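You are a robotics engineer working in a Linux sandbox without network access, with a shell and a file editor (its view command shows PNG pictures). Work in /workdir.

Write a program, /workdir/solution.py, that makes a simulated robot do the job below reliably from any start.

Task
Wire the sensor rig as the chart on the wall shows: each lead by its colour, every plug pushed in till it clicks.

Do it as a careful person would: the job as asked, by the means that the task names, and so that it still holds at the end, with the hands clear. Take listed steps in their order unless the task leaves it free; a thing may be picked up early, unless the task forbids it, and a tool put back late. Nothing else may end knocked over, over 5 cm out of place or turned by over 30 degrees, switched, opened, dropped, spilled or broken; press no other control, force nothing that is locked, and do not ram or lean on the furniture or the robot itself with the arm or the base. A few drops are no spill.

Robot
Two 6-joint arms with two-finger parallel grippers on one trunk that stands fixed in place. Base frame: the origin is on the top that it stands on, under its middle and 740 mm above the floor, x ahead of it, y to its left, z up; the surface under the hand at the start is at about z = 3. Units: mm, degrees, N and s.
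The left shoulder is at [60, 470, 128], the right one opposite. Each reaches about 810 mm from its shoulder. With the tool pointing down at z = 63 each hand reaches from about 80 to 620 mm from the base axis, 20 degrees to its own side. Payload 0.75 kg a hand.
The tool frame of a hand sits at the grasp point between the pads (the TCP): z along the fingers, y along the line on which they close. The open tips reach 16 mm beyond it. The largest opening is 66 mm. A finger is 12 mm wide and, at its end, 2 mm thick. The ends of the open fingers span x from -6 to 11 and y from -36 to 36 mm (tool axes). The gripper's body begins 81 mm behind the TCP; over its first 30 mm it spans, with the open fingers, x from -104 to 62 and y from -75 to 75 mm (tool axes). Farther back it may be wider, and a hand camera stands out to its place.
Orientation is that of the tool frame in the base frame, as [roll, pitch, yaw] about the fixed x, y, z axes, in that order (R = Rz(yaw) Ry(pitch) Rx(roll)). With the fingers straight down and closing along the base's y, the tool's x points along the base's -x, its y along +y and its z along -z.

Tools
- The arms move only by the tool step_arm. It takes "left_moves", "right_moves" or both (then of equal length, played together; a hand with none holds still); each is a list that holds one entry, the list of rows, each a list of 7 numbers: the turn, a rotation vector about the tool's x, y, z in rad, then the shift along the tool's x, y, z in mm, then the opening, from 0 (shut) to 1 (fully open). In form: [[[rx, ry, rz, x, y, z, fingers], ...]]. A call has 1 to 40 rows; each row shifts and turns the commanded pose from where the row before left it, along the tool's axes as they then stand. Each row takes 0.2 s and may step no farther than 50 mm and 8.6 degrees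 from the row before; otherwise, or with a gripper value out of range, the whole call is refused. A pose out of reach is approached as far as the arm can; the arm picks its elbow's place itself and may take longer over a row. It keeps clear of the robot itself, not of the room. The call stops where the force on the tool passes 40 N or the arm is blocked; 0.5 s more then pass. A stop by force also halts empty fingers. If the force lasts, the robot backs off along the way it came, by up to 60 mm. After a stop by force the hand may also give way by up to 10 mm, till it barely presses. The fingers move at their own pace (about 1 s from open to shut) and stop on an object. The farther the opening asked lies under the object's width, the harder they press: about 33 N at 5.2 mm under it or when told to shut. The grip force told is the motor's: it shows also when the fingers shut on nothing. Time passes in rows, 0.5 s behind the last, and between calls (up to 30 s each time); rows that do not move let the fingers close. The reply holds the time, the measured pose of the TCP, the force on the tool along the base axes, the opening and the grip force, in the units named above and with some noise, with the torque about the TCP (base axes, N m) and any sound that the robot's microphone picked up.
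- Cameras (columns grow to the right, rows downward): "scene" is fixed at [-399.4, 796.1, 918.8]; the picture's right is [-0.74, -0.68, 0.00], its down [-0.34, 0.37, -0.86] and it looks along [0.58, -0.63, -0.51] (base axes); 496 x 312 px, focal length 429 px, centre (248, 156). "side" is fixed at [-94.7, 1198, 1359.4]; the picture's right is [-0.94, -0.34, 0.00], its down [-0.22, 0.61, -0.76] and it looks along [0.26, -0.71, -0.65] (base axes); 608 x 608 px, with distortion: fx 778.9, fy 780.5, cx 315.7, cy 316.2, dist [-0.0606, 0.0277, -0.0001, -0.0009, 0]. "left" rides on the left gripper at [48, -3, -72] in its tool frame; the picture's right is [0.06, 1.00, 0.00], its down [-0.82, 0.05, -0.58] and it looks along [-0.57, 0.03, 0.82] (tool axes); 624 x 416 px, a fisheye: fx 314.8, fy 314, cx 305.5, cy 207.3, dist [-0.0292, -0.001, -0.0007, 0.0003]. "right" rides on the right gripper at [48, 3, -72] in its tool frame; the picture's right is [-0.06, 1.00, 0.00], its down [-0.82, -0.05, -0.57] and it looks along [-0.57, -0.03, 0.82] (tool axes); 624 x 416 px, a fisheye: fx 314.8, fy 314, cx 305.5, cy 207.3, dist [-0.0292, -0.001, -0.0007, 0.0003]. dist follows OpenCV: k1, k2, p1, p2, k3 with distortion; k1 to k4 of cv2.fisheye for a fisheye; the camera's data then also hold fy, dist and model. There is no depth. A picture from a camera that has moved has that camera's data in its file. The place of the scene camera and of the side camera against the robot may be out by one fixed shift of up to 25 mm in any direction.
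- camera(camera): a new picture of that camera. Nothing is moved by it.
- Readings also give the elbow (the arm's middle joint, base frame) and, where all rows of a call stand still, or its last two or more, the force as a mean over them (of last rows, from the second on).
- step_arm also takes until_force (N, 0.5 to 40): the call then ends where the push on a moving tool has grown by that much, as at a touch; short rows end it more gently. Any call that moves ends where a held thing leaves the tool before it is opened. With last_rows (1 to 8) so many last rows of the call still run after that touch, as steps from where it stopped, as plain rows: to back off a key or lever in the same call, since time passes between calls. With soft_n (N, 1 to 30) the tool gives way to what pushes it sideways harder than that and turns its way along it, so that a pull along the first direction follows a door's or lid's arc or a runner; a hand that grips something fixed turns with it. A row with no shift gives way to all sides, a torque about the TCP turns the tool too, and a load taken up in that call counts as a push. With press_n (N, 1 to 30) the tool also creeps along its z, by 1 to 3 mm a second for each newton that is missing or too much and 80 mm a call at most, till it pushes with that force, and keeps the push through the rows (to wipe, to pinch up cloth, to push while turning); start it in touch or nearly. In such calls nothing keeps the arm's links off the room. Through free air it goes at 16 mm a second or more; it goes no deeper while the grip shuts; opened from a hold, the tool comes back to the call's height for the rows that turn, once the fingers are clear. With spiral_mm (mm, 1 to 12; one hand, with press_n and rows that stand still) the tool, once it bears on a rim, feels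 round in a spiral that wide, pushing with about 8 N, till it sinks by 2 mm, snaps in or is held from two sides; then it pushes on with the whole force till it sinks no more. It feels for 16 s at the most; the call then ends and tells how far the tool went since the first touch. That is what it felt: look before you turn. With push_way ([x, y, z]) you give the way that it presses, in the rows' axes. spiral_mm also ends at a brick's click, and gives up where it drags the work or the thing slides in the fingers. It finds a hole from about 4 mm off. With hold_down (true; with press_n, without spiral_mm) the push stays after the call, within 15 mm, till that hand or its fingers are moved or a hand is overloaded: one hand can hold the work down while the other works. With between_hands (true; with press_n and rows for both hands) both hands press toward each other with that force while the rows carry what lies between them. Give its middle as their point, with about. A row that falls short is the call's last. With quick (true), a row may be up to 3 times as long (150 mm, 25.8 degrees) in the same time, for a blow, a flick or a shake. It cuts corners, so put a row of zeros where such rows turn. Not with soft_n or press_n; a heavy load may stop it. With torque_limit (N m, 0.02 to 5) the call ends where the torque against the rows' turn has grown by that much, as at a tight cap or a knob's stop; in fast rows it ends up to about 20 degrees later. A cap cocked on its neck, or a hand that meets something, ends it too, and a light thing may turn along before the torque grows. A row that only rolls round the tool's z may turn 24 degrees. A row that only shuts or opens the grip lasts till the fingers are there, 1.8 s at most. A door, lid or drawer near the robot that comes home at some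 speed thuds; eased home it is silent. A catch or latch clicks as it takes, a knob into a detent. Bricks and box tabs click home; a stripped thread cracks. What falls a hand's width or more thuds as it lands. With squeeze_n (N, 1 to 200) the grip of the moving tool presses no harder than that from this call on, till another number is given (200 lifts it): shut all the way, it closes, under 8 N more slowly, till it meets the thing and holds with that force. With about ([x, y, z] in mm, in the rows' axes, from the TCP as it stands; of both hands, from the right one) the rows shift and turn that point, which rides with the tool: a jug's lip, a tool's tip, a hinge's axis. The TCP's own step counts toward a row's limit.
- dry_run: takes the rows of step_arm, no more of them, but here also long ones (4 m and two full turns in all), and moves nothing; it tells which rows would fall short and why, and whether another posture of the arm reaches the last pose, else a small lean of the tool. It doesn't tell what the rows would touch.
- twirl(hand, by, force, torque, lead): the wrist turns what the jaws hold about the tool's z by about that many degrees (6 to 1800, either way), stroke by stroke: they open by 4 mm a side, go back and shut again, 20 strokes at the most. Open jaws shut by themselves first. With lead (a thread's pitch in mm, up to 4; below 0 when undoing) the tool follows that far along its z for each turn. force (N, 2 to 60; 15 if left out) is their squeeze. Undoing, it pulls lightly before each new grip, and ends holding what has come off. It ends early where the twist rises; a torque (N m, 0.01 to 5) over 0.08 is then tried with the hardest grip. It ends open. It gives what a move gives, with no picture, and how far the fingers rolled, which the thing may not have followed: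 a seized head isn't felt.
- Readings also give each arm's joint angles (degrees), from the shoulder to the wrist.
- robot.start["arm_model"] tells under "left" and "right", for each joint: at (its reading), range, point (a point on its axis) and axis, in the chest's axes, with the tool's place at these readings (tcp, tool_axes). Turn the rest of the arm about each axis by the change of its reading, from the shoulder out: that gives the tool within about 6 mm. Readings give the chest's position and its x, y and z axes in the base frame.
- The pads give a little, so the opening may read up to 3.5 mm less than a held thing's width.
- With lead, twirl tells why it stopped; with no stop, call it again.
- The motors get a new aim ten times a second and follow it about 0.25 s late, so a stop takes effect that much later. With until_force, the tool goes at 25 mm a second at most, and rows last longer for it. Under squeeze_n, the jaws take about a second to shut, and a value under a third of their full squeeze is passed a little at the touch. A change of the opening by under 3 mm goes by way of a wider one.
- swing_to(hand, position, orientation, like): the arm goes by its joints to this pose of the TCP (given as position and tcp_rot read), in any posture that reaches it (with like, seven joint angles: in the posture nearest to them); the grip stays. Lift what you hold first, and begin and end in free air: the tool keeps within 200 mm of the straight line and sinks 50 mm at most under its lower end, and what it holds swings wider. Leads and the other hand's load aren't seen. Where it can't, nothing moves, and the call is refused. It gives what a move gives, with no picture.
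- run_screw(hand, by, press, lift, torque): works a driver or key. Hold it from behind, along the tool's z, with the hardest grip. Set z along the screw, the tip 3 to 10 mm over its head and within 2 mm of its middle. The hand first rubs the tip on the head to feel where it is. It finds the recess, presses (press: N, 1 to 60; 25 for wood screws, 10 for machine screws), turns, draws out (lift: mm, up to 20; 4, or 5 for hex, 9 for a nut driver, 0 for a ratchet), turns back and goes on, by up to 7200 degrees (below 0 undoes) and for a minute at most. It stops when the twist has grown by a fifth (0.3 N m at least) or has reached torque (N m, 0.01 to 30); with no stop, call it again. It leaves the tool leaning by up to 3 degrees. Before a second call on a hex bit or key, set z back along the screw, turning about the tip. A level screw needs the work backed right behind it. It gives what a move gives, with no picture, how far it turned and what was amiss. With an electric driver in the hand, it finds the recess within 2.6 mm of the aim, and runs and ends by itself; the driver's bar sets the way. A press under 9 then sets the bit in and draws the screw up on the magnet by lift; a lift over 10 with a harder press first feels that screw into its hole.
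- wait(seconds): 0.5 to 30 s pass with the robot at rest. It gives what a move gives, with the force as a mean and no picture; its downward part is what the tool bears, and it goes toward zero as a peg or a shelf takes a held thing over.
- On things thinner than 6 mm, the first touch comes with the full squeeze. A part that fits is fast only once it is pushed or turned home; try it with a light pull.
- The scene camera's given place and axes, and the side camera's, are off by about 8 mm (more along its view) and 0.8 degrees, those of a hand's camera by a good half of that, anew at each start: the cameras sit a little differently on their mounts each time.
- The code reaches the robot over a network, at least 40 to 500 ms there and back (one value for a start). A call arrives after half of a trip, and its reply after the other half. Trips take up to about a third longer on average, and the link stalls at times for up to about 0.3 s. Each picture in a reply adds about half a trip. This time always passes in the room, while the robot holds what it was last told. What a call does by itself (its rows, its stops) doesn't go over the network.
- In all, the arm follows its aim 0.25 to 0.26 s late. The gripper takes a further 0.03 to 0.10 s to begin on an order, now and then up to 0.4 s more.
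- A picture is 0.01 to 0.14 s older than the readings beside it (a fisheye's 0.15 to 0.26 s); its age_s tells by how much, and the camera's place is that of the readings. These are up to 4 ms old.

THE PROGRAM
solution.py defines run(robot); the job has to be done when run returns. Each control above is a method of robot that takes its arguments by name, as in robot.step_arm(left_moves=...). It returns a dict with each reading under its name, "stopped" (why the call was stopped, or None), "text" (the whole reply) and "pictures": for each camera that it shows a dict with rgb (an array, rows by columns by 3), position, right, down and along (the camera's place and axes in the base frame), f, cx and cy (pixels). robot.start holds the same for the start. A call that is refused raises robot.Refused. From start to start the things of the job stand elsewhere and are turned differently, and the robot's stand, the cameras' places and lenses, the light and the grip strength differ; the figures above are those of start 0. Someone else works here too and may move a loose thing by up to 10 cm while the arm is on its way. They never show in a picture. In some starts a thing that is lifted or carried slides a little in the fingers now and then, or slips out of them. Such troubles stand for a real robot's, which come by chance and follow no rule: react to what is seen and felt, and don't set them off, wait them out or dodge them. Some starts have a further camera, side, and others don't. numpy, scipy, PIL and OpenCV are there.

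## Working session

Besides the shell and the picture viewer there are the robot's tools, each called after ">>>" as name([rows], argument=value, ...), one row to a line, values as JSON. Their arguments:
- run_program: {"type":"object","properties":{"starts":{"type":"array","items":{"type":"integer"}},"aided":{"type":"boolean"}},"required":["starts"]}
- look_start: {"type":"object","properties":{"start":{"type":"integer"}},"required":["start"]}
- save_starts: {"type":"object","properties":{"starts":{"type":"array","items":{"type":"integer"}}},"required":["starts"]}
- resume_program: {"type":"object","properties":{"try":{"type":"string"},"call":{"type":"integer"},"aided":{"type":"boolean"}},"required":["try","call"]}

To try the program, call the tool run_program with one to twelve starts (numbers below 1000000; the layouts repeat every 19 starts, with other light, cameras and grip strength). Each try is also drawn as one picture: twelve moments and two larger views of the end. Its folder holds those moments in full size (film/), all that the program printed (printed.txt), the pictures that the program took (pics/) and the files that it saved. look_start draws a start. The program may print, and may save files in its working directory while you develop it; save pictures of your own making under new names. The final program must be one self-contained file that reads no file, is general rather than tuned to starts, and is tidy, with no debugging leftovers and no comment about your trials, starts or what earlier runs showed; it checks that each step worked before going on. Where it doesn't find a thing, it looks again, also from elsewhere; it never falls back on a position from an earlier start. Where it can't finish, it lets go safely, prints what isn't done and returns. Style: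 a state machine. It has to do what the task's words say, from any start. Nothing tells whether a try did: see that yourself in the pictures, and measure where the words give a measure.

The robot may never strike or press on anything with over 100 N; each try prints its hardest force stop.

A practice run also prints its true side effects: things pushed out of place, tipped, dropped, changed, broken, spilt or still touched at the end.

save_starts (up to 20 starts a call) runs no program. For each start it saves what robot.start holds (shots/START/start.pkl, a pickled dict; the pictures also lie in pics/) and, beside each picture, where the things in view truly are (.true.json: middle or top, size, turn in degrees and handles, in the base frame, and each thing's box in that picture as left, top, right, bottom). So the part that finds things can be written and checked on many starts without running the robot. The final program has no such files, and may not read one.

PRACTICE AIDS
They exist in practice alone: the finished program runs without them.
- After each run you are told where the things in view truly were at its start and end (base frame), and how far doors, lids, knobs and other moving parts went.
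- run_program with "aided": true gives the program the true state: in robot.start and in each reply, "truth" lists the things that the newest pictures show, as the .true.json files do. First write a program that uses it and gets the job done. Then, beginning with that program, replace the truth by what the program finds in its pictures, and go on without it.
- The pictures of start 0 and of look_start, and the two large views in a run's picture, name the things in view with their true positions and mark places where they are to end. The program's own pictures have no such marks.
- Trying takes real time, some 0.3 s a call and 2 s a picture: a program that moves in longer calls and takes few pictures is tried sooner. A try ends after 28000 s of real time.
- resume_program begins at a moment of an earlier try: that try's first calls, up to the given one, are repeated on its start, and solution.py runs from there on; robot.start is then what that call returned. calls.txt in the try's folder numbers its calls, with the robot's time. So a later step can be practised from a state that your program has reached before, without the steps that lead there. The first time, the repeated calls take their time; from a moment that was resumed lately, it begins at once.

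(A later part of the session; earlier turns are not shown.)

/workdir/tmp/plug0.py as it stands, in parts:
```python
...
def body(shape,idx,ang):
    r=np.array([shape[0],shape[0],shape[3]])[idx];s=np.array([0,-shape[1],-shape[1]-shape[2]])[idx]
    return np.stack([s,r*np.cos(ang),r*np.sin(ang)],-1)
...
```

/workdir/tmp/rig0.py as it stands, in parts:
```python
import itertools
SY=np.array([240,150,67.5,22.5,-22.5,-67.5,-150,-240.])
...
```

```bash
mkdir -p /workdir/src; cd /workdir/src; cat > 10_geometry.py <<'E'
"""Wires the sensor rig as the chart on the wall shows.

A hand camera finds the rig, and the rig's face then serves as a calibration target for the
arm and its camera. The chart is read by matching its words to the labels on the rig. Each
plug is then found, picked up, measured in the fingers, lined up with its socket and pushed home.

Unless said otherwise, places are in the rig's frame: the origin is on the bench under the
middle of the hub's face, x goes into the rig, y to the left and z up. Units: mm, N, radians.
"""
import itertools
from dataclasses import dataclass

import cv2
import numpy as np
from scipy import ndimage
from scipy.spatial.transform import Rotation

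X, Y, Z = np.eye(3)
DEG = np.pi / 180

# The rig's face.
SOCKETS = np.array([[0, y, 53.0] for y in (240, 150, 67.5, 22.5, -22.5, -67.5, -150, -240)])
HUB_PORTS = (2, 3, 4, 5)
DEVICES = (0, 1, 6, 7)
HOLE_RADIUS, RING_INNER, RING_OUTER = 4.8, 7.6, 10.5
LABEL_BOTTOM, LABEL_TOP = 72.8, 93.0

# A plug. Its place is the middle of the front rim of its coloured body.
HUES = {"blue": 220, "green": 135, "yellow": 54, "orange": 20}
PLUG_RADIUS, REAR_RADIUS = 7.45, 4.1
BODY_LENGTH, TAPER_LENGTH = 22.4, 10.5
NOSE_REACH = 22.0
MAT_Z = 3.0
LYING_Z = MAT_Z + 7.6

# Corners of a finger in the tool frame; y counts outward from the finger's inner face.
TIP_NEAR, TIP_FAR = np.array([7.7, 0, 16.5]), np.array([-2.45, 0, 16.6])
FINGER_FAR, FINGER_NEAR = np.array([-9.25, 0, -25]), np.array([14.0, 9.3, -10])
TIP_THICKNESS = 1.3
FULL_GAP = 66.0


# ---------------------------------------------------------------- geometry

def unit(v):
    return v / np.linalg.norm(v, axis=-1, keepdims=True)


def turn(rotvec):
    return Rotation.from_rotvec(rotvec).as_matrix()


def rotvec_of(R):
    return Rotation.from_matrix(R).as_rotvec()


def nearest_rotation(M):
    u, _, vt = np.linalg.svd(M)
    return u @ vt


def axes_along(direction):
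    """Axes with x along the direction and y level."""
    left = unit(np.cross(Z, direction))
    return np.column_stack([direction, left, np.cross(direction, left)])


def heading(direction):
    return float(np.arctan2(direction[1], direction[0]))


def attitude(yaw, pitch, roll=0.0):
    """Tool axes with the fingers down, pitched forward, rolled about the heading and yawed."""
    return turn(yaw * Z) @ turn(roll * X) @ turn(-pitch * Y) @ np.diag([-1.0, 1.0, -1.0])


def grid(origin, across, down, width, height):
    return (origin + np.arange(width)[None, :, None] * across
            + np.arange(height)[:, None, None] * down)


@dataclass
class Pose:
    p: np.ndarray
    R: np.ndarray

    def __matmul__(self, other):
        return Pose(self.p + self.R @ other.p, self.R @ other.R)

    def inverse(self):
        return Pose(-self.R.T @ self.p, self.R.T)

    def apply(self, points):
        return points @ self.R.T + self.p

    def shifted(self, shift):
        return Pose(self.p + shift, self.R)

    def nudged(self, step):
        """Shifted by step[:3] and turned about its own origin by step[3:]."""
        return Pose(self.p + step[:3], turn(step[3:]) @ self.R)

    def step_to(self, other):
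        return np.r_[other.p - self.p, rotvec_of(other.R @ self.R.T)]


class View:
    """A fisheye picture, white-balanced, with the pose of its camera."""

    def __init__(self, picture):
        self.focal = np.array([picture["f"], picture.get("fy", picture["f"])])
        self.centre = np.array([picture["cx"], picture["cy"]])
        self.dist = np.asarray(picture["dist"], float)
        axes = np.column_stack([picture["right"], picture["down"], picture["along"]])
        self.reported = Pose(np.asarray(picture["position"], float), nearest_rotation(axes))
        self.pose = self.reported
        self.tool = None
        self.located = False
        rgb = np.asarray(picture["rgb"], np.float32)
        sample = rgb[::3, ::3].reshape(-1, 3)
        level = sample.mean(1)
        neutral = (level > 70) & (level < 235) & (np.ptp(sample, axis=1) < 0.3 * level)
        if neutral.sum() > 50:
            rgb = rgb / np.median(sample[neutral] / level[neutral, None], axis=0)
        self.rgb = rgb
        self.grey = rgb.mean(2)
        self._chroma = {}

    def chroma(self, colour):
        if colour not in self._chroma:
            self._chroma[colour] = chroma(self.rgb, colour)
        return self._chroma[colour]

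    def _stretch(self, angle):
        a2, k = angle * angle, self.dist
        return 1 + a2 * (k[0] + a2 * (k[1] + a2 * (k[2] + a2 * k[3])))

    def project(self, points, pose=None):
        pose = pose or self.pose
        q = (points - pose.p) @ pose.R
        radius = np.hypot(q[..., 0], q[..., 1]) + 1e-9
        angle = np.minimum(np.arctan2(radius, q[..., 2]), 1.5)
        return q[..., :2] * (angle * self._stretch(angle) / radius)[..., None] * self.focal + self.centre

    def rays(self, pixels):
        m = (pixels - self.centre) / self.focal
        radius = np.hypot(m[..., 0], m[..., 1]) + 1e-12
        angle = radius
        for _ in range(8):
            angle = radius / self._stretch(angle)
        own = np.concatenate([m * (np.sin(angle) / radius)[..., None], np.cos(angle)[..., None]], -1)
        return own @ self.pose.R.T

    def inside(self, pixels, margin=5):
        height, width = self.grey.shape
        in_lens = np.linalg.norm((pixels - self.centre) / self.focal, axis=-1) < 0.97
        return (in_lens & (pixels[..., 0] > margin) & (pixels[..., 0] < width - 1 - margin)
                & (pixels[..., 1] > margin) & (pixels[..., 1] < height - 1 - margin))

    def sample(self, image, points):
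        """The image's values at a 2-d array of points in space."""
        pixels = self.project(points).astype(np.float32)
        return cv2.remap(image, pixels[..., 0], pixels[..., 1], cv2.INTER_LINEAR)

    def pose_jacobian(self, points, pose):
        """The points' pixels and how they move when the camera's pose is nudged."""
        pixels = self.project(points, pose)
        steps = np.diag([0.05] * 3 + [1e-4] * 3)
        columns = [(self.project(points, pose.nudged(s)) - pixels) / s.sum() for s in steps]
        return pixels, np.stack(columns, -1)


def chroma(rgb, colour):
    """How strongly each pixel shows a lead's colour; greys and other hues give zero."""
    a = rgb[..., 0] - 0.5 * (rgb[..., 1] + rgb[..., 2])
    b = 0.866 * (rgb[..., 1] - rgb[..., 2])
    cos, sin = np.cos(HUES[colour] * DEG), np.sin(HUES[colour] * DEG)
    along, across = a * cos + b * sin, np.abs(b * cos - a * sin)
    return np.maximum(along - 2.5 * np.maximum(across - 0.2 * along - 3, 0), 0).astype(np.float32)


@dataclass
class Edges:
    pixels: np.ndarray
    normals: np.ndarray
    slope: np.ndarray
    before: np.ndarray
    after: np.ndarray

    def misses(self, pixels):
        return ((pixels - self.pixels) * self.normals).sum(-1)


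def find_edges(view, image, points, tangents, outward, reach, rising):
    """Searches across an outline, up to reach mm each way, for the steepest step in the image.

    rising is +1 where the image grows brighter outward and -1 where it grows darker.
    """
    start = view.project(points)
    along = unit(view.project(points + 0.1 * tangents) - start + 1e-9)
    normals = np.column_stack([along[:, 1], -along[:, 0]])
    scale = ((view.project(points + outward) - start) * normals).sum(1)
    normals *= np.where(scale < 0, -1, 1)[:, None]
    span = np.maximum(reach * np.abs(scale), 1.5)
    offsets = np.arange(-np.ceil(span.max()) - 3, np.ceil(span.max()) + 3.1, 0.5)
    line = (start[:, None] + normals[:, None] * offsets[None, :, None]).astype(np.float32)
    profile = cv2.remap(image, line[..., 0], line[..., 1], cv2.INTER_LINEAR, borderMode=cv2.BORDER_REPLICATE)
    slope = 2 * np.reshape(rising, (-1, 1)) * ndimage.gaussian_filter1d(profile, 1.5, axis=1, order=1)
    peak = (slope >= np.roll(slope, 1, 1)) & (slope > np.roll(slope, -1, 1))
    near = np.abs(offsets) <= span[:, None]
    merit = slope * peak * near * np.exp(-0.5 * (offsets / span[:, None]) ** 2)
    rows = np.arange(len(points))
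    k = merit[:, 4:-4].argmax(1) + 4
    left, top, right = slope[rows, k - 1], slope[rows, k], slope[rows, k + 1]
    fine = np.clip(0.5 * (left - right) / np.minimum(left - 2 * top + right, -1e-6), -1, 1)
    pixels = start + normals * (offsets[k] + 0.5 * fine)[:, None]
    valid = (merit[rows, k] > 0) & view.inside(pixels)
    return Edges(pixels, normals, top * valid, profile[rows, k - 4], profile[rows, k + 4])


def robust_weights(misses, usable, least=0.3):
    spread = max(least, 1.5 * np.median(np.abs(misses[usable])))
    return usable / (1 + 0.5 * (misses / spread) ** 2) ** 2 / spread ** 2


E
cat > 20_calibration.py <<'E'
# ---------------------------------------------------------------- kinematics and calibration

class Chain:
    """An arm's kinematics in the base frame, as its motors read it."""

    def __init__(self, start, side):
        model = start["arm_model"][side]
        self.used = [i for i, axis in enumerate(model["axis"]) if np.linalg.norm(axis) > 0.5]
        chest = Pose(np.array(start["chest position"], float), np.array(start["chest axes"], float).T)
        self.home = np.radians(model["at"])[self.used]
        self.limits = np.radians(model["range"])[self.used]
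        self.points = chest.apply(np.array(model["point"]))[self.used]
        self.axes = unit((np.array(model["axis"]) @ chest.R.T)[self.used])
        self.tool = chest @ Pose(np.array(model["tcp"], float), nearest_rotation(np.array(model["tool_axes"]).T))

    def links(self, q):
        """The tool's pose, and each joint's axis and a point on it."""
        R, shift = np.eye(3), np.zeros(3)
        axes, points = np.empty((6, 3)), np.empty((6, 3))
        for j, joint in enumerate(turn(self.axes * (q - self.home)[:, None])):
            axes[j], points[j] = R @ self.axes[j], R @ self.points[j] + shift
            R = R @ joint
            shift = points[j] - R @ self.points[j]
        return Pose(shift, R) @ self.tool, axes, points

    def pose(self, q):
        return self.links(q)[0]

    def jacobian(self, q, point=None):
        pose, axes, points = self.links(q)
        return np.vstack([np.cross(axes, (pose.p if point is None else point) - points).T, axes.T])

    def solve(self, goal, q):
        """The joint angles near q that come closest to the goal, and the miss in mm."""
        scale = np.array([1, 1, 1, 200, 200, 200.0])
        for _ in range(40):
            miss = self.pose(q).step_to(goal) * scale
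            if np.abs(miss).max() < 0.01:
                break
            J = self.jacobian(q) * scale[:, None]
            step = np.linalg.solve(J.T @ J + 25 * np.eye(6), J.T @ miss)
            q = np.clip(q + step / max(1, np.abs(step).max() / 0.4), *self.limits.T)
        return q, float(np.linalg.norm(miss))

    def loads(self, q):
        """Rough torques (N m) that the arm's own weight puts on its joints."""
        pose, axes, points = self.links(q)
        masses = ((1, 0.8, 0.25 * points[1] + 0.75 * points[2]), (2, 0.75, 0.5 * (points[2] + points[4])),
                  (5, 0.9, pose.p - 115 * pose.R[:, 2]))
        torques = np.zeros(6)
        for last, mass, centre in masses:
            n = last + 1
            torques[:n] += mass * 9.8e-3 * (np.cross(centre - points[:n], -Z) * axes[:n]).sum(1)
        return torques


class Calibration:
    """Estimates where the rig stands and how each arm and camera differ from their readings.

    Unknowns: the rig's place and yaw in the base frame and, for each arm, the joints' offsets,
    the joints' flex under the arm's weight and the camera's shift and turn on its mount.
    """
    RIG_SPREAD = np.array([70, 150, 2, 8 * DEG])
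    ARM_SPREAD = np.r_[np.array([1.2, 1.2, 1.2, 3, 2, 3]) * DEG, np.array([1e-3, 0.2, 0.3, 0.3, 0.3, 1e-3]) * DEG,
                       [5.0] * 3, [0.6 * DEG] * 3]
    UNMODELLED = np.diag(np.r_[[0.6] * 3, [0.12 * DEG] * 3] ** 2)

    def __init__(self, start):
        self.chains, self.mounts, self.first = {}, {}, {}
        for n, side in enumerate(("right", "left")):
            self.chains[side] = Chain(start, side)
            self.mounts[side] = read_pose(start, side).inverse() @ View(start["pictures"][side]).reported
            self.first[side] = 4 + 18 * n
        self.prior = np.zeros(40)
        self.prior_weight = np.diag(np.r_[self.RIG_SPREAD, self.ARM_SPREAD, self.ARM_SPREAD] ** -2.0)
        self.x = self.prior.copy()
        self.covariance = np.linalg.inv(self.prior_weight)
        self.sightings = []

    def assume_rig(self, x, y):
        self.sightings = []
        self.prior[:2] = x, y
        self.x = self.prior.copy()
        self.covariance = np.linalg.inv(self.prior_weight)

    @property
    def base(self):
        """The base frame, seen from the rig's."""
        return Pose(self.x[:3], turn(self.x[3] * Z)).inverse()

    def _part(self, side, part):
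        return slice(self.first[side] + 6 * part, self.first[side] + 6 * part + 6)

    def _bend(self, side, q):
        return self.x[self._part(side, 0)] + self.x[self._part(side, 1)] * self.chains[side].loads(q)

    def mount(self, side):
        return self.mounts[side].nudged(self.x[self._part(side, 2)])

    def tool(self, side, q):
        """The tool's true pose at these readings."""
        return self.base @ self.chains[side].pose(q + self._bend(side, q))

    def joints(self, side, goal, q):
        """The readings near q that put the tool truly at the goal, and the miss in mm."""
        goal = self.base.inverse() @ goal
        for _ in range(2):
            bent, miss = self.chains[side].solve(goal, q + self._bend(side, q))
            q = bent - self._bend(side, bent)
        return q, miss

    def camera(self, side, q):
        """The camera's true pose at these readings, and its derivative by the unknowns."""
        chain, base = self.chains[side], self.base
        bent = q + self._bend(side, q)
        tool = chain.pose(bent)
        camera = tool @ self.mount(side)
        A = np.zeros((6, len(self.x)))
        J = np.kron(np.eye(2), base.R) @ chain.jacobian(bent, camera.p)
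        A[:, self._part(side, 0)] = J
        A[:, self._part(side, 1)] = J * chain.loads(q)
        A[:, self._part(side, 2)] = np.kron(np.eye(2), base.R @ tool.R)
        camera = base @ camera
        A[:3, :3] = -base.R
        A[:, 3] = -np.r_[np.cross(Z, camera.p), Z]
        return camera, A

    def expect(self, side, q):
        camera, A = self.camera(side, q)
        return camera, A @ self.covariance @ A.T + self.UNMODELLED

    def add_mount(self, side, step, weight):
        """Takes in the mount's error as measured from the fingers."""
        part = self._part(side, 2)
        self.prior[part] = self.x[part] = step
        self.prior_weight[part, part] = weight
        self.solve()

    def add_sighting(self, side, q, pose, weight):
        """Takes in a camera pose measured from the rig's face."""
        self.sightings.append((side, q, pose, weight @ np.linalg.inv(np.eye(6) + self.UNMODELLED @ weight)))
        self.solve()

    def solve(self):
        for _ in range(6):
            H, b = self.prior_weight.copy(), self.prior_weight @ (self.prior - self.x)
            for n, (side, q, pose, weight) in enumerate(self.sightings):
                camera, A = self.camera(side, q)
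                miss = camera.step_to(pose)
                if 3 < n < len(self.sightings) - 1:
                    weight = weight / (1 + miss @ weight @ miss / 30)
                H += A.T @ weight @ A
                b += A.T @ weight @ miss
            self.covariance = np.linalg.inv(H)
            step = self.covariance @ b
            self.x = self.x + step
            if step @ H @ step < 20:
                break


def read_pose(reading, side):
    R = Rotation.from_euler("xyz", reading[side + "_tcp_rot"], degrees=True).as_matrix()
    return Pose(np.array(reading[side + "_position"], float), R)


def finger_outline(gap):
    """Points, tangents and outward directions on the fingertips' outline, in the tool frame."""
    points, tangents, outward = [], [], []
    for sign in (-1, 1):
        sides = ((TIP_NEAR, TIP_FAR, np.linspace(0.15, 0.85, 8), -Y),
                 (TIP_FAR, FINGER_FAR, np.linspace(0.05, 1, 16), -Y),
                 (TIP_NEAR + TIP_THICKNESS * Y, FINGER_NEAR, np.linspace(0.1, 1, 12), X + 0.5 * Z))
        for a, b, shares, out in sides:
            mirror = np.array([1, sign, 1])
            points.append((a + shares[:, None] * (b - a) + 0.5 * gap * Y) * mirror)
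            tangents.append(np.tile(unit(b - a) * mirror, (len(shares), 1)))
            outward.append(np.tile(unit(out) * mirror, (len(shares), 1)))
    return np.vstack(points), np.vstack(tangents), np.vstack(outward)


def measure_mount(views, nominal, gap):
    """The camera's error on its mount and the weight of it, from views of the open fingers."""
    view = copy.copy(views[0])
    image = np.max([v.grey for v in views], axis=0)
    points, tangents, outward = finger_outline(gap)
    sight = points - nominal.p
    across = unit(np.cross(tangents, sight))
    across *= np.sign((across * outward).sum(1))[:, None]
    shifts = np.array(list(itertools.product(np.arange(-15, 15.1, 1.25), repeat=3)))
    view.pose = nominal
    inner = view.sample(image, (points - across)[None] - shifts[:, None])
    outer = view.sample(image, (points + across)[None] - shifts[:, None])
    step = np.r_[shifts[np.clip((outer - inner) / (outer + inner + 10), -0.1, 0.3).mean(1).argmax()], np.zeros(3)]
    prior = np.diag(Calibration.ARM_SPREAD[-6:] ** -2.0)
    for reach in (2, 1.5, 1, 0.7):
        view.pose = nominal.nudged(step)
        edges = find_edges(view, image, points, tangents, across, reach, 1)
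        usable = edges.slope > 4
        if usable.sum() < 40:
            return None
        pixels, J = view.pose_jacobian(points, view.pose)
        misses, J = edges.misses(pixels), np.einsum("na,nab->nb", edges.normals, J)
        weighted = J.T * robust_weights(misses, usable) / 8
        step = step - np.linalg.solve(weighted @ J + prior, weighted @ misses + prior @ step)
    if np.mean(usable & (np.abs(misses) < 0.8)) < 0.6:
        return None
    return step, weighted @ J + prior


E
cat > 30_rig.py <<'E'
# ---------------------------------------------------------------- seeing the rig

def socket_candidates(view):
    """Pixels that look like a dark hole in a lighter ring on the rig's face, with their scores."""
    half_width, half_height = 480, 110
    corner = np.array([0, half_width, SOCKETS[0, 2] + half_height])
    face = view.sample(view.grey, grid(corner, -Y, -Z, 2 * half_width, 2 * half_height))
    response = np.zeros_like(face)
    for scale in (0.72, 0.85, 1.0, 1.17, 1.37):
        size = int(11 * scale) + 1
        v, u = np.mgrid[-size:size + 1, -size:size + 1] / scale
        radius, angle = np.hypot(u, v), np.arctan2(v, u)
        ring = (radius > RING_INNER) & (radius < RING_OUTER - 0.5)
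        masks = [radius < HOLE_RADIUS - 1.2] + [ring & (np.cos(angle - k * np.pi / 4) > 0.9) for k in range(8)]
        hole, *sectors = [cv2.filter2D(face, -1, (m / m.sum()).astype(np.float32)) for m in masks]
        dimmest = np.min(sectors, axis=0)
        response = np.maximum(response, (dimmest - hole) / (dimmest + hole + 20))
    response = cv2.GaussianBlur(response, (0, 0), 0.8)
    v, u = np.nonzero((response == ndimage.maximum_filter(response, 13)) & (response > 0.12))
    best = np.argsort(-response[v, u])[:24]
    v, u = v[best], u[best]
    return view.project(corner - np.outer(u, Y) - np.outer(v, Z)), response[v, u]


def match_sockets(view, covariance):
    """Pairs the row of sockets with the candidates: their count and the camera pose they give."""
    found, scores = socket_candidates(view)
    if len(found) < 2:
        return 0, view.pose
    root, noise = np.linalg.cholesky(covariance), 2.0
    expected, J = view.pose_jacobian(SOCKETS, view.pose)
    J = J @ root / noise
    offsets = (found[None] - expected[:, None]) / noise

    def distances(x, spread):
        miss = offsets - (J @ x)[:, None]
        weight = np.linalg.inv(J @ spread @ J.transpose(0, 2, 1) + np.eye(2))
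        return np.einsum("ika,iab,ikb->ik", miss, weight, miss)

    best_score, best = -np.inf, []
    for a, b in itertools.combinations(np.argwhere(distances(np.zeros(6), np.eye(6)) < 12), 2):
        if not 0 < b[0] - a[0] < 3 or a[1] == b[1]:
            continue
        pairs = np.array([a, b])
        while True:
            rows, misses = J[pairs[:, 0]].reshape(-1, 6), offsets[pairs[:, 0], pairs[:, 1]].ravel()
            spread = np.linalg.inv(rows.T @ rows + np.eye(6))
            x = spread @ rows.T @ misses
            cost = x @ x + np.sum((misses - rows @ x) ** 2)
            if cost > 60:
                break
            distance = distances(x, spread)
            more = np.array([(i, row.argmin()) for i, row in enumerate(distance) if row.min() < 9])
            if len(more) <= len(pairs):
                break
            pairs = more
        score = np.sum(5 + 6 * scores[pairs[:, 1]]) - 0.5 * cost
        if score > best_score:
            best_score, best = score, pairs
    if len(best) == 0:
        return 0, view.pose
    x = np.zeros(6)
    for _ in range(5):
        pixels, J = view.pose_jacobian(SOCKETS[best[:, 0]], view.pose.nudged(root @ x))
        rows, misses = J.reshape(-1, 6) @ root, (found[best[:, 1]] - pixels).ravel()
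        x = x + np.linalg.solve(rows.T @ rows + np.eye(6), rows.T @ misses - x)
    return len(best), view.pose.nudged(root @ x)


def face_outlines():
    """The edges on the rig's face: points, tangents, outward directions, outline numbers, kinds.

    Kinds: 0 a label's edge, 1 a hole, 2 a ring's inner edge, 3 a ring's outer edge.
    """
    outlines = []
    for y, half in [(SOCKETS[i, 1], 30.0) for i in DEVICES] + [(0.0, 92.0)]:
        along = np.arange(-half + 2, half - 1, 2.0)[:, None]
        up = np.arange(LABEL_BOTTOM + 2.5, LABEL_TOP - 2, 2.0)[:, None]
        for z, out in ((LABEL_BOTTOM, -Z), (LABEL_TOP, Z)):
            outlines.append(((y + along) * Y + z * Z, Y, out, 0))
        for sign in (-1, 1):
            outlines.append(((y + sign * half) * Y + up * Z, Z, sign * Y, 0))
    angles = np.arange(24)[:, None] * np.pi / 12
    radial = np.cos(angles) * Y + np.sin(angles) * Z
    for socket in SOCKETS:
        for kind, radius in ((1, HOLE_RADIUS), (2, RING_INNER), (3, RING_OUTER)):
            outlines.append((socket + radius * radial, np.cross(X, radial), radial, kind))
    columns = [(p, np.broadcast_to(t, p.shape), np.broadcast_to(o, p.shape), np.full(len(p), n), np.full(len(p), kind))
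               for n, (p, t, o, kind) in enumerate(outlines)]
    return [np.concatenate(column) for column in zip(*columns)]


FACE_OUTLINES = face_outlines()


def hidden_by_fingers(view, points, gap):
    """Which points lie behind the fingers or at their edges."""
    to_tool = view.tool.inverse()
    eye, points = to_tool.apply(view.pose.p), to_tool.apply(points)
    sight = points - eye
    hidden = np.zeros(len(points), bool)
    for x in (TIP_FAR[0] - 4, TIP_NEAR[0] + 2):
        share = (x - eye[0]) / np.minimum(sight[:, 0], -1e-6)
        hit = eye + share[:, None] * sight
        height = TIP_NEAR[2] + 1.5 - hit[:, 2]
        aside = np.abs(hit[:, 1]) - 0.5 * gap
        hidden |= (share < 1) & (height > 0) & (aside > -1) & (aside < 2.5 + 0.45 * height)
    return hidden


def fit_face(view, covariance, gap, filled):
    """Refines the camera's pose on the face's edges; gives the pose they ask for and its weight.

    The edges' apparent positions are biased by blur, so one bias for each kind is fitted as well.
    """
    expected, prior = view.pose, np.linalg.inv(covariance)
    points = FACE_OUTLINES[0]
    keep = view.inside(view.project(points)) & ~hidden_by_fingers(view, points, gap)
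    for socket in filled:
        keep &= (FACE_OUTLINES[4] == 0) | (np.linalg.norm(points - SOCKETS[socket], axis=1) > 12)
    if keep.sum() < 20:
        return None
    points, tangents, outward, outline, kind = [column[keep] for column in FACE_OUTLINES]
    ring_sign = np.where(kind == 2, 1, -1)
    biases = np.eye(4)[kind]
    bias_prior = np.diag(np.r_[np.zeros(6), np.array([0.25, 0.6, 0.6, 0.6]) ** -2.0])
    bias = np.zeros(4)
    for reach in (2.4, 1.8, 1.3, 1.0, 0.8):
        bright, dark = [find_edges(view, view.grey, points, tangents, outward, reach, s * ring_sign) for s in (1, -1)]
        votes = np.bincount(outline, bright.slope - dark.slope)[outline]
        rising = np.where(kind == 0, -1, np.where(kind == 1, 1, ring_sign * np.where(votes >= 0, 1, -1)))
        edges = find_edges(view, view.grey, points, tangents, outward, reach, rising)
        usable = edges.slope > 3
        if usable.sum() < 20:
            view.pose = expected
            return None
        for _ in range(2):
            pixels, J = view.pose_jacobian(points, view.pose)
            J = np.hstack([np.einsum("na,nab->nb", edges.normals, J), biases])
            misses = edges.misses(pixels) + biases @ bias
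            weighted = J.T * robust_weights(misses, usable) * np.minimum(edges.slope / 12, 1) ** 2 / 5
            H, b = weighted @ J + bias_prior, weighted @ misses + bias_prior @ np.r_[np.zeros(6), bias]
            H[:6, :6] += prior
            b[:6] += prior @ expected.step_to(view.pose)
            step = -np.linalg.solve(H, b)
            view.pose, bias = view.pose.nudged(step[:6]), bias + step[6:]
    good = usable & (np.abs(misses) < 0.8)
    if good.sum() < max(20, 0.5 * usable.sum()):
        view.pose = expected
        return None
    weight = H[:6, :6] - prior - H[:6, 6:] @ np.linalg.solve(H[6:, 6:], H[6:, :6])
    pull = np.linalg.solve(weight + 0.01 * prior, prior @ expected.step_to(view.pose))
    return view.pose.nudged(pull), weight


E
sed -i 's/^import itertools/import copy\nimport itertools/' 10_geometry.py
cat > 50_arm.py <<'E'
# ---------------------------------------------------------------- moving an arm

class Arm:
    """Moves an arm to true poses, making up for its calibration and its joints' dead bands."""
    HALF_BAND = np.array([0.17, 0.85, 0.5, 0.15, 0.2, 0.2]) * DEG
    RUN_UP = np.array([0.35, 0.7, 0.7, 0.3, 0.4, 0.4]) * DEG

    def __init__(self, robot, side, calibration):
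        self.robot, self.side, self.calibration = robot, side, calibration
        self.chain = calibration.chains[side]
        self.q = self.chain.home
        self.slack = np.zeros(6)
        self.opening = 1.0
        self.calibrated = False
        self._read(robot.start)

    def _read(self, reply):
        self.reply = reply
        self.gap = reply[self.side + "_finger_gap"]
        guess = np.radians(reply[self.side + "_joint angles"])[self.chain.used]
        self.q = self.chain.solve(read_pose(reply, self.side), guess)[0]

    @property
    def pose(self):
        return self.calibration.tool(self.side, self.q)

    @property
    def force(self):
        return self.calibration.base.R @ self.reply[self.side + "_wrist_force"]

    def joints(self, goal, near=None):
        q, miss = self.calibration.joints(self.side, goal, self.q if near is None else near)
        if miss > 2:
            raise Setback("a pose is out of reach")
        return q

    def send(self, rows, **options):
        self._read(self.robot.step_arm(**{self.side + "_moves": [rows]}, **options))
        return self.reply

    def still(self, count):
        return [[0.0] * 6 + [self.opening]] * count

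    def follow(self, path, rest=1, **options):
        """Runs through joint angles, a row for each; a joint that turns back gets its dead band added."""
        rows, q, slack = [], self.q, self.slack
        command = self.chain.pose(q + slack * self.HALF_BAND)
        for target in path:
            slack = np.clip(slack + (target - q) / (0.03 * DEG), -1, 1)
            q = target
            goal = self.chain.pose(q + slack * self.HALF_BAND)
            step = command.step_to(goal)
            parts = int(max(np.linalg.norm(step[:3]) / 48, np.linalg.norm(step[3:]) / (8.3 * DEG))) + 1
            for _ in range(parts):
                row = np.r_[command.R.T @ step[3:], command.R.T @ step[:3]] / parts
                rows.append([*map(float, row), self.opening])
                command = command.nudged(step / parts)
        rows += self.still(rest)
        for first in range(0, len(rows), 40):
            if self.send(rows[first:first + 40], **options)["stopped"]:
                self.slack = np.zeros(6)
                return False
        self.slack = slack
        return True

    def path_through(self, goals, stride):
        """Joint angles along straight lines through the goals, slowing down at the end."""
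        path, pose, q = [], self.pose, self.q
        for goal in goals:
            step = pose.step_to(goal)
            count = int(max(np.linalg.norm(step[:3]) / stride, np.linalg.norm(step[3:]) / (7 * DEG))) + 1
            shares = np.arange(1, count + 1) / count
            if goal is goals[-1]:
                shares = np.r_[shares[:-1], 1 - 0.25 / count, 1]
            for share in shares:
                q = self.joints(pose.nudged(share * step), q)
                path.append(q)
            pose = goal
        return path

    def move(self, *goals, stride=40, **options):
        if not self.follow(self.path_through(goals, stride), **options):
            raise Setback("the hand was stopped on its way")

    def settle(self, goal, direction, tolerance=0.5):
        """Comes to the goal exactly, with every joint ready to go on in the direction."""
        target = self.joints(goal)
        motion = np.r_[self.calibration.base.R.T @ direction, np.zeros(3)]
        signs = np.where(np.linalg.solve(self.chain.jacobian(target), motion) < 0, -1, 1)
        for _ in range(4):
            run_up = signs * self.RUN_UP
            if not self.follow([target - run_up, target - run_up, target - 0.4 * run_up, target]):
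                raise Setback("the hand was stopped on its way")
            if np.linalg.norm(self.pose.p - goal.p) < tolerance:
                break

    def set_gap(self, gap, rows=4):
        self.opening = float(np.clip(gap / FULL_GAP, 0, 1))
        self.send(self.still(rows))

    def look(self, filled=(), match=0):
        """A picture with its true pose. With match, at least so many sockets must be recognised."""
        view = View(self.robot.camera(camera=self.side)["pictures"][self.side])
        calibration = self.calibration
        self.q = self.chain.solve(view.reported @ calibration.mounts[self.side].inverse(), self.q)[0]
        locate(view, calibration, self.side, self.q, self.gap, filled, match)
        return view


def locate(view, calibration, side, q, gap, filled=(), match=0):
    """Sets a view's true pose from the rig's face, if that shows, and improves the calibration."""
    to_tool = calibration.mount(side).inverse()
    expected, covariance = calibration.expect(side, q)
    view.pose = expected
    view.tool = expected @ to_tool
    if match:
        count, pose = match_sockets(view, covariance)
        if count < match:
            return
        view.pose, view.tool = pose, pose @ to_tool
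    sighting = fit_face(view, covariance, gap, filled)
    if sighting is None:
        view.pose = expected
    else:
        calibration.add_sighting(side, q, *sighting)
        view.located = True
    view.tool = view.pose @ calibration.mount(side).inverse()


class Setback(Exception):
    """A step did not work out, but may be tried again."""


E
cd ..; cat > tmp/t10.py <<'E'
import glob,pickle,time
for f in sorted(glob.glob('src/[1-5]*.py')): exec(open(f).read())
np.set_printoptions(precision=2,suppress=True,linewidth=170)
for st in (0,4,7):
    D=pickle.load(open(f'tmp/d{st}.pkl','rb'));S=pickle.load(open(f'shots/{st}/start.pkl','rb'))
    cal=Calibration(S);cal.assume_rig(500,-170);G=D['G'];true=Pose(np.r_[G[6:8],0],turn(G[8]*DEG*Z)).inverse()
    for side in ('right','left'):
        rs=[r for r in D['rec'] if r['side']==side and r['pic'] is not None]
        rs.sort(key=lambda r:len(r.get('sock',{}))<6)
        m=measure_mount([View(r['pic']) for r in rs[:3]],cal.mounts[side],rs[0]['read'][side+'_finger_gap'])
        print(st,side,'mount',m and m[0]*np.r_[1,1,1,[57.3]*3],m and np.sqrt(np.diag(np.linalg.inv(m[1])))*np.r_[1,1,1,[57.3]*3])
        cal.add_mount(side,*m);E=[];P=[];t=time.time();nl=0
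        for n,r in enumerate(rs):
            v=View(r['pic']);q=np.radians(r['read'][side+'_joint angles'])[cal.chains[side].used]
            q=cal.chains[side].solve(v.reported@cal.mounts[side].inverse(),q)[0]
            pre=cal.expect(side,q)[0]
            locate(v,cal,side,q,66,match=(6 if n==0 and side=='right' else 3 if n<3 else 0));nl+=v.located
            if 'd' in r and r['med']<.4 and len(r['plugs'])>=2:
                tp=true@v.reported.nudged(r['d']);E.append(tp.step_to(v.pose)*np.r_[1,1,1,[57.3]*3]);P.append(pre.step_to(v.pose)*np.r_[1,1,1,[57.3]*3])
        E=np.array(E);P=np.array(P)
        print('  located',nl,len(rs),'t',round((time.time()-t)/len(rs),2),'err vs BA mean',E.mean(0),'sd',E.std(0),'\n  first',E[0],E[1],E[2],'\n  innov sd',P[4:].std(0),'rig',cal.x[:4])
E
python3 tmp/t10.py
```

```text
0 right mount [ 0.49  1.82  2.86 -0.65  0.15 -0.13] [0.37 0.48 0.32 0.21 0.32 0.19]
  located 36 36 t 0.07 err vs BA mean [ 0.15  0.12  0.04  0.02  0.01 -0.03] sd [0.59 0.42 0.66 0.05 0.2  0.07] 
  first [ 0.97  0.25  1.07  0.    0.36 -0.06] [ 1.19  0.25  0.79 -0.04  0.37 -0.03] [ 0.89  1.09  0.69 -0.11  0.2  -0.15] 
  innov sd [0.28 0.42 0.36 0.06 0.05 0.06] rig [ 524.09 -198.84    2.04    0.  ]
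0 left mount [-1.39 -0.73  2.62  0.53 -0.18 -0.4 ] [0.34 0.47 0.3  0.23 0.29 0.17]
  located 21 22 t 0.09 err vs BA mean [ 0.48 -0.22  1.34  0.04  0.29  0.02] sd [0.71 0.59 1.52 0.12 0.41 0.08] 
  first [ 1.53 -0.88  4.17  0.05  0.88  0.13] [ 0.97 -0.34  1.87  0.04  0.32  0.03] [ 2.55 -2.33  6.4   0.52  1.81  0.21] 
  innov sd [0.22 0.34 0.6  0.1  0.07 0.06] rig [ 524.26 -198.66    1.08    0.  ]
4 right mount [-3.67  6.63 -2.67 -0.77 -0.2   0.21] [0.63 0.84 0.73 0.43 0.49 0.29]
  located 36 36 t 0.06 err vs BA mean [ 0.24  0.34 -0.53 -0.01 -0.12 -0.05] sd [0.5  0.52 0.56 0.07 0.18 0.08] 
  first [-0.12  0.27 -1.29 -0.03 -0.31 -0.03] [ 0.8   0.57  0.05 -0.02  0.09 -0.08] [ 0.3   0.5   0.46 -0.06  0.17 -0.02] 
  innov sd [0.18 0.21 0.22 0.04 0.04 0.05] rig [ 472.81 -194.69    0.72    0.01]
4 left mount [-0.28  2.6   1.01 -0.31 -0.17  0.19] [0.31 0.4  0.28 0.18 0.26 0.15]
  located 22 22 t 0.09 err vs BA mean [ 0.76 -0.65  0.49  0.01  0.14  0.07] sd [0.47 0.36 0.55 0.07 0.15 0.06] 
  first [ 1.62 -1.22  1.99  0.09  0.44  0.12] [ 1.49 -1.38  0.89  0.12  0.34  0.16] [ 1.07 -0.77  0.69  0.01  0.25  0.11] 
  innov sd [0.22 0.29 0.19 0.07 0.03 0.05] rig [ 477.97 -203.14    1.61   -0.01]
7 right mount [ 4.25  1.74 -7.08 -0.5   0.03  0.09] [0.41 0.51 0.38 0.23 0.31 0.18]
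  located 36 36 t 0.07 err vs BA mean [ 0.02  0.03  0.12  0.01  0.   -0.02] sd [0.68 0.37 0.85 0.05 0.26 0.06] 
  first [ 0.46  0.16  1.46 -0.02  0.39 -0.07] [ 1.16 -0.57  1.54  0.06  0.38  0.06] [ 1.48 -0.58  1.41  0.09  0.47  0.06] 
  innov sd [0.26 0.31 0.31 0.06 0.05 0.05] rig [ 471.17 -187.9    -0.01    0.02]
7 left mount [ 2.97  3.09 -4.72 -0.16  0.16 -0.48] [0.39 0.51 0.32 0.22 0.3  0.18]
  located 21 22 t 0.09 err vs BA mean [ 0.27 -0.23  1.59  0.01  0.34  0.08] sd [0.33 0.15 0.61 0.03 0.1  0.04] 
  first [ 0.6   0.05  0.69 -0.01  0.2   0.03] [-0.18 -0.26  1.1   0.04  0.2   0.1 ] [-0.21 -0.2   2.58 -0.06  0.52  0.12] 
  innov sd [0.34 0.13 0.29 0.06 0.08 0.05] rig [ 476.23 -195.66   -0.11    0.  ]
```

```bash
cd /workdir/src; cat > 40_plugs.py <<'E'
# ---------------------------------------------------------------- seeing the plugs

@dataclass
class Plug:
    """A plug's pose has x along the plug towards its nose. fit is the share of its outline seen."""
    colour: str
    pose: Pose
    fit: float = 0.0
    blur: float = 0.0

    def point(self, along):
        return self.pose.p + along * self.pose.R[:, 0]


def body_rims():
    angles = np.arange(48) * np.pi / 24
    rims = ((0, PLUG_RADIUS), (-BODY_LENGTH, PLUG_RADIUS), (-BODY_LENGTH - TAPER_LENGTH, REAR_RADIUS))
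    return np.vstack([np.column_stack([np.full(48, x), r * np.cos(angles), r * np.sin(angles)]) for x, r in rims])


BODY_RIMS = body_rims()


def plug_outline(pose, eye, count=72):
    """Points, tangents and outward directions of the coloured body's outline, in the plug's frame."""
    sight = BODY_RIMS - pose.inverse().apply(eye)
    ahead = unit(sight.mean(0))
    right = unit(np.cross(ahead, X + 1e-3 * Z))
    plane = np.array([right, np.cross(ahead, right)])
    flat = sight @ plane.T / (sight @ ahead)[:, None]
    corners = cv2.convexHull((1000 * flat).astype(np.float32), returnPoints=False).ravel()
    following = np.roll(corners, -1)
    sides = flat[following] - flat[corners]
    lengths = np.linalg.norm(sides, axis=1)
    ends = np.r_[0, np.cumsum(lengths)]
    at = (np.arange(count) + 0.5) / count * ends[-1]
    k = np.searchsorted(ends, at) - 1
    share = ((at - ends[k]) / lengths[k])[:, None]
    along = unit(sides[k])
    out = np.column_stack([along[:, 1], -along[:, 0]])
    out *= np.sign(((flat[corners[k]] - flat.mean(0)) * out).sum(1))[:, None]
    return BODY_RIMS[corners[k]] * (1 - share) + BODY_RIMS[following[k]] * share, along @ plane, out @ plane


def outline_contrast(view, colour, pose):
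    """How well a plug at this pose matches the picture, from about 0 to 1."""
    points, _, outward = plug_outline(pose, view.pose.p, 36)
    inner, outer = view.sample(view.chroma(colour), pose.apply(np.stack([points - 2 * outward, points + 2 * outward])))
    level = max(np.percentile(inner, 60), 15)
    return float(np.mean(np.minimum(inner / level, 1) - np.minimum(outer / level, 1)))


def fit_plug(view, colour, expected, spread, start=None):
    """Fits a plug's outline. spread: how far it may be off along its x, y, z and in pitch and yaw."""
    middle = Pose(-15 * X, np.eye(3))

    def pose_at(x):
        return expected @ middle @ Pose(x[:3], turn(np.r_[0, x[3:]])) @ middle.inverse()

    x, prior = np.zeros(5) if start is None else np.array(start, float), np.diag(np.asarray(spread) ** -2.0)
    steps = np.diag([0.05, 0.05, 0.05, 1e-3, 1e-3])
    for reach in (4, 3, 2, 1.3, 1, 0.8):
        pose = pose_at(x)
        points, tangents, outward = plug_outline(pose, view.pose.p)
        edges = find_edges(view, view.chroma(colour), pose.apply(points), tangents @ pose.R.T,
                           outward @ pose.R.T, reach, -1)
        usable = (edges.slope > 1.5) & (edges.before > 8) & (edges.after < 0.65 * edges.before)
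        if usable.sum() < 20:
            return Plug(colour, pose)
        for _ in range(2):
            misses = edges.misses(view.project(pose_at(x).apply(points)))
            J = np.column_stack([(edges.misses(view.project(pose_at(x + s).apply(points))) - misses) / s.sum()
                                 for s in steps])
            misses = misses - EDGE_BIAS
            weighted = J.T * robust_weights(misses, usable, 0.35) / 4
            x = x - np.linalg.solve(weighted @ J + prior, weighted @ misses + prior @ x)
    good = usable & (np.abs(misses) < 1)
    return Plug(colour, pose_at(x), float(good.mean()), float(np.sqrt(np.mean(np.minimum(misses[usable] ** 2, 1)))))


EDGE_BIAS = 0.45
LYING_SPREAD = (15, 15, 1.5, 0.05, 0.5)


def find_plugs(view, colours, filled=()):
    """The loose plugs of these colours that a view shows lying in front of the rig."""
    height, width = view.grey.shape
    pixels = np.stack(np.meshgrid(np.arange(width), np.arange(height)), -1).astype(float)
    rays = view.rays(pixels)
    distance = (LYING_Z - view.pose.p[2]) / np.minimum(rays[..., 2], -1e-3)
    places = view.pose.p + rays * distance[..., None]
    searched = (distance < 650) & (places[..., 0] < -3) & (np.abs(places[..., 1]) < 420) & view.inside(pixels, 2)
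    radius = PLUG_RADIUS * view.focal[0] / distance
    plugs = []
    for colour in colours:
        coloured = (view.chroma(colour) > np.maximum(12, 0.3 * view.grey)).astype(np.uint8)
        thickness = cv2.distanceTransform(coloured, cv2.DIST_L2, 5) / radius
        labels, count = ndimage.label(searched & (thickness > 0.68))
        for label in range(1, count + 1):
            core = labels == label
            middle = places[core].mean(0)
            if thickness[core].max() > 1.7 or np.linalg.norm(places[core] - middle, axis=1).max() > 35:
                continue
            sight = unit(middle - view.pose.p)
            if any(np.linalg.norm(np.cross(SOCKETS[s] - 28 * X - view.pose.p, sight)) < 12 for s in filled):
                continue
            guesses = [Pose(middle + ahead * R[:, 0], R) for ahead in (10, 14)
                       for R in turn(np.outer(np.arange(0, 360, 15) * DEG, Z))]
            scores = np.array([outline_contrast(view, colour, guess) for guess in guesses])
            best = guesses[scores.argmax()]
            reverse = [score - 2 * (guess.R[:, 0] @ best.R[:, 0] > 0) for guess, score in zip(guesses, scores)]
            fits = [fit_plug(view, colour, guess, LYING_SPREAD) for guess in (best, guesses[np.argmax(reverse)])]
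            plug = max(fits, key=lambda fit: plug_merit(view, fit))
            if plug.fit > 0.55 and all(np.linalg.norm(plug.point(-15) - p.point(-15)) > 10 for p in plugs):
                plugs.append(plug)
    return plugs


def plug_merit(view, plug):
    """Rates a fit: a close outline, with the lead behind the body and bare metal ahead of it."""
    behind = BODY_LENGTH + TAPER_LENGTH
    probes = np.array([[plug.point(s) for s in stations]
                       for stations in ((6, 8, 10), (-8, -14, -20), (-behind - 3, -behind - 5, -behind - 7))])
    ahead, body, lead = view.sample(view.chroma(plug.colour), probes).mean(1)
    return plug.fit - plug.blur + 0.4 * np.clip((lead - ahead) / (body + 1), -1, 1)


E
cd ..; cat > tmp/t11.py <<'E'
import glob,pickle,time
for f in sorted(glob.glob('src/[1-5]*.py')): exec(open(f).read())
np.set_printoptions(precision=2,suppress=True,linewidth=170)
for st in (0,4,7):
    D=pickle.load(open(f'tmp/d{st}.pkl','rb'));S=pickle.load(open(f'shots/{st}/start.pkl','rb'))
    cal=Calibration(S);cal.assume_rig(500,-170);G=D['G'];true=Pose(np.r_[G[6:8],0],turn(G[8]*DEG*Z)).inverse()
    T=[(n,true.apply(C+5.5*d),d) for n,C,d in D['T']];E=[];bad=[];t0=0;nv=0
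    for side in ('right',):
        rs=[r for r in D['rec'] if r['side']==side and r['pic'] is not None]
        rs.sort(key=lambda r:len(r.get('sock',{}))<6)
        cal.add_mount(side,*measure_mount([View(r['pic']) for r in rs[:3]],cal.mounts[side],rs[0]['read'][side+'_finger_gap']))
        for n,r in enumerate(rs):
            v=View(r['pic']);q=np.radians(r['read'][side+'_joint angles'])[cal.chains[side].used]
            q=cal.chains[side].solve(v.reported@cal.mounts[side].inverse(),q)[0]
            locate(v,cal,side,q,66,match=(6 if n==0 else 3 if n<3 else 0))
            t=time.time();ps=find_plugs(v,HUES);t0+=time.time()-t;nv+=1
            for p in ps:
                c,P,d=min([x for x in T if x[0]==p.colour],key=lambda x:np.linalg.norm(x[1]-p.pose.p))
                e=np.r_[p.pose.p-P,(heading(p.pose.R[:,0])-heading(d))/DEG,p.pose.R[2,0]/DEG,p.fit,np.linalg.norm(P-v.pose.p),p.blur]
                (E if np.abs(e[:3]).max()<8 and abs(e[3])<15 else bad).append(e)
    E=np.array(E);print(st,len(E),'bad',len(bad),'t',t0/nv)
    for lo,hi in ((0,160),(160,260),(260,700)):
        k=(E[:,6]>lo)&(E[:,6]<hi);print('  ',k.sum(),E[k].mean(0),E[k].std(0))
    for b in bad[:8]: print('   bad',b)
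E
python3 tmp/t11.py
```

```text
0 152 bad 3 t 0.2575683792432149
   11 [ -0.01   0.15  -0.02  -0.11  -0.57   0.87 136.59   0.16] [ 0.36  0.31  0.39  0.49  0.59  0.13 14.09  0.04]
   52 [  0.21   0.04  -0.1   -0.01  -0.3    0.91 220.14   0.18] [ 0.63  0.51  0.41  0.7   0.61  0.1  26.24  0.06]
   89 [  0.57   0.12  -0.23   0.36  -0.4    0.93 318.02   0.19] [ 0.84  0.74  0.47  1.04  0.65  0.09 47.54  0.05]
   bad [ -17.25   -1.99    0.67 -148.27    4.46    0.9   393.92    0.54]
   bad [-18.1    1.41   0.7  181.07   0.34   0.57 267.95   0.43]
   bad [-23.21   2.65   0.53 180.42   0.37   0.62 219.03   0.28]
4 137 bad 4 t 0.2644844055175781
   13 [  1.89  -0.23  -0.72   0.33  -0.76   0.86 144.53   0.17] [0.33 0.53 0.65 0.42 0.25 0.13 9.05 0.06]
   68 [  1.71  -0.21  -0.4   -0.13  -0.64   0.91 210.35   0.2 ] [ 1.07  0.75  0.72  1.15  0.62  0.1  25.61  0.09]
   56 [  1.76  -0.14  -0.3   -0.3   -0.8    0.92 305.26   0.2 ] [ 1.34  0.86  0.65  0.98  0.62  0.1  36.13  0.08]
   bad [ 25.44 534.41   0.07  36.32   0.39   0.69 271.98   0.57]
   bad [ -63.85 -474.85    1.02    0.37   -0.12    0.56  217.98    0.43]
   bad [-20.15   9.93  -0.11 180.71   0.21   0.56 313.55   0.44]
   bad [ 62.98 206.27  -0.4  177.57  -0.47   0.71 209.02   0.69]
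7 157 bad 3 t 0.35480262173546684
   13 [  0.01  -0.12  -0.29  -0.03  -0.6    0.85 147.12   0.14] [ 0.34  0.2   0.43  0.37  0.39  0.13 11.11  0.03]
   78 [ -0.29  -0.09  -0.02  -0.01  -0.27   0.9  215.     0.17] [ 0.68  0.42  0.49  0.49  0.51  0.11 25.75  0.04]
   66 [ -0.54   0.15   0.22  -0.15  -0.23   0.93 307.56   0.18] [ 0.96  0.83  0.56  1.34  0.81  0.09 37.82  0.07]
   bad [ -28.85  -13.34    0.27 -180.19   -0.09    0.56  222.46    0.45]
   bad [ -28.97  -13.42    0.16 -180.38    0.01    0.58  268.63    0.54]
   bad [ 147.67  233.63   -0.39 -184.28   -0.49    0.72  176.19    0.7 ]
```

```bash
cd /workdir; cat > tmp/exp_common.py <<'E'
import pickle
np.set_printoptions(precision=2,suppress=True,linewidth=200)
LOG=open('log.txt','w')
def log(*a): print(*a,file=LOG,flush=True)
PITCH=30*DEG
def survey(robot):
    cal=Calibration(robot.start);cal.assume_rig(500,-200)
    a=Arm(robot,'right',cal);l=Arm(robot,'left',cal)
    if l.pose.p[1]<450: l.move(cal.base@Pose(np.array([300,330,260.]),attitude(0,0)))
    a.move(cal.base@Pose(np.array([290,-200,240.]),attitude(0,38*DEG)))
    V=[a.look(match=6)];log('located',V[-1].located,cal.x[:4])
    a.move(Pose(np.array([-190,0,230.]),attitude(0,5*DEG)));V.append(a.look(match=3))
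    a.move(Pose(np.array([-170,-120,150.]),attitude(20*DEG,25*DEG)));V.append(a.look(match=3))
    cal.add_mount('right',*measure_mount(V,cal.mounts['right'],a.gap))
    a.move(Pose(np.array([-230,0,230.]),attitude(0,5*DEG)));V.append(a.look())
    log([v.located for v in V],cal.x[:4],cal.x[4:22]*57.3)
    return cal,a,V
def tplug(a,colour,near):
    T=[t for t in a.reply['truth'] if t['name']==colour+' plug']
    return min(T,key=lambda t:np.linalg.norm(np.array(t['centre'])-near))
def grasp_pose(plug,pitch,clear=1.5,along=-14):
    R=attitude(heading(plug.pose.R[:,0]),pitch)
    mid=plug.point(along);low=R@TIP_NEAR
    tip=mid-plug.pose.R[:,0]*5;tip[2]=MAT_Z+clear
    return Pose(tip-low,R)
def pick(a,plug):
    g=grasp_pose(plug,PITCH);a.opening=32/66
    a.move(g.shifted(45*Z));v=a.look()
    plug=fit_plug(v,plug.colour,plug.pose,LYING_SPREAD);log('plug',plug.pose.p,plug.fit,plug.blur,v.located)
    g=grasp_pose(plug,PITCH)
    a.settle(g.shifted(18*Z),-Z);log('hover',g.shifted(18*Z).step_to(a.pose))
    a.move(g,stride=8);log('down',g.step_to(a.pose),a.force)
    a.set_gap(0,5);log('gap',a.gap,g.step_to(a.pose))
    hold=a.pose.inverse()@plug.pose
    a.move(a.pose.shifted(60*Z),stride=20);v=a.look()
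    f=fit_plug(v,plug.colour,v.tool@hold,(8,1.5,8,.2,.04));h2=v.tool.inverse()@f.pose
    log('hold',hold.p,h2.p,hold.step_to(h2)[3:]/DEG,f.fit,f.blur)
    return h2
def line_up(a,colour,hold,sock,off=(0,0),ang=(0,0),standoff=6):
    R=turn(np.array([0,ang[1],ang[0]])*DEG)
    def goal(s):
        tip=SOCKETS[sock]+np.r_[-s,off];return Pose(tip-NOSE_REACH*R[:,0],R)@hold.inverse()
    a.move(goal(45).shifted(20*Z),goal(26))
    for s in (26,standoff):
        a.settle(goal(s),X);v=a.look()
        f=fit_plug(v,colour,v.tool@hold,(3,1.5,3,.1,.04));hold=v.tool.inverse()@f.pose
        log('standoff',s,'tip',f.point(NOSE_REACH)-SOCKETS[sock],'d',f.pose.R[:,0]/DEG,'hold',hold.p,f.fit,v.located,'view-model',a.pose.step_to(v.tool)[:3],'settle',goal(s).step_to(a.pose)[:3])
    return hold,goal
def extra(r): return {k:v for k,v in r.items() if not k.startswith(('left','right','chest','truth','pictures','text','clock'))}
E
cat src/[1-5]*.py tmp/exp_common.py > solution.py; cat >> solution.py <<'E'
def run(robot):
    cal,a,V=survey(robot)
    ps=[p for v in V[1:] for p in find_plugs(v,['yellow']) if p.fit>.8]
    plug=min(ps,key=lambda p:p.pose.p[1])
    hold=pick(a,plug)
    hold,goal=line_up(a,'yellow',hold,3)
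    for s in range(3,-26,-2):
        q=a.joints(goal(s)) if s==3 else None
        if s==3: a.follow([q]);cmd=goal(s)
        else: a.send([[0,0,0,*(a.pose.R.T@(2*X)),0]]+a.still(2))
        t=tplug(a,'yellow',np.array([500,-177,53]))
        log(s,(a.pose@hold).apply(NOSE_REACH*X)-SOCKETS[3],a.force,t['centre'],t['yaw'],t['tilt'],extra(a.reply))
        if a.reply['stopped']: break
    log(a.reply['text'])
    a.look()
    a.set_gap(30);a.move(a.pose.shifted(40*Z-20*X));a.look()
    log(tplug(a,'yellow',np.array([500,-177,53])))
E
```

```text
(no output)
```

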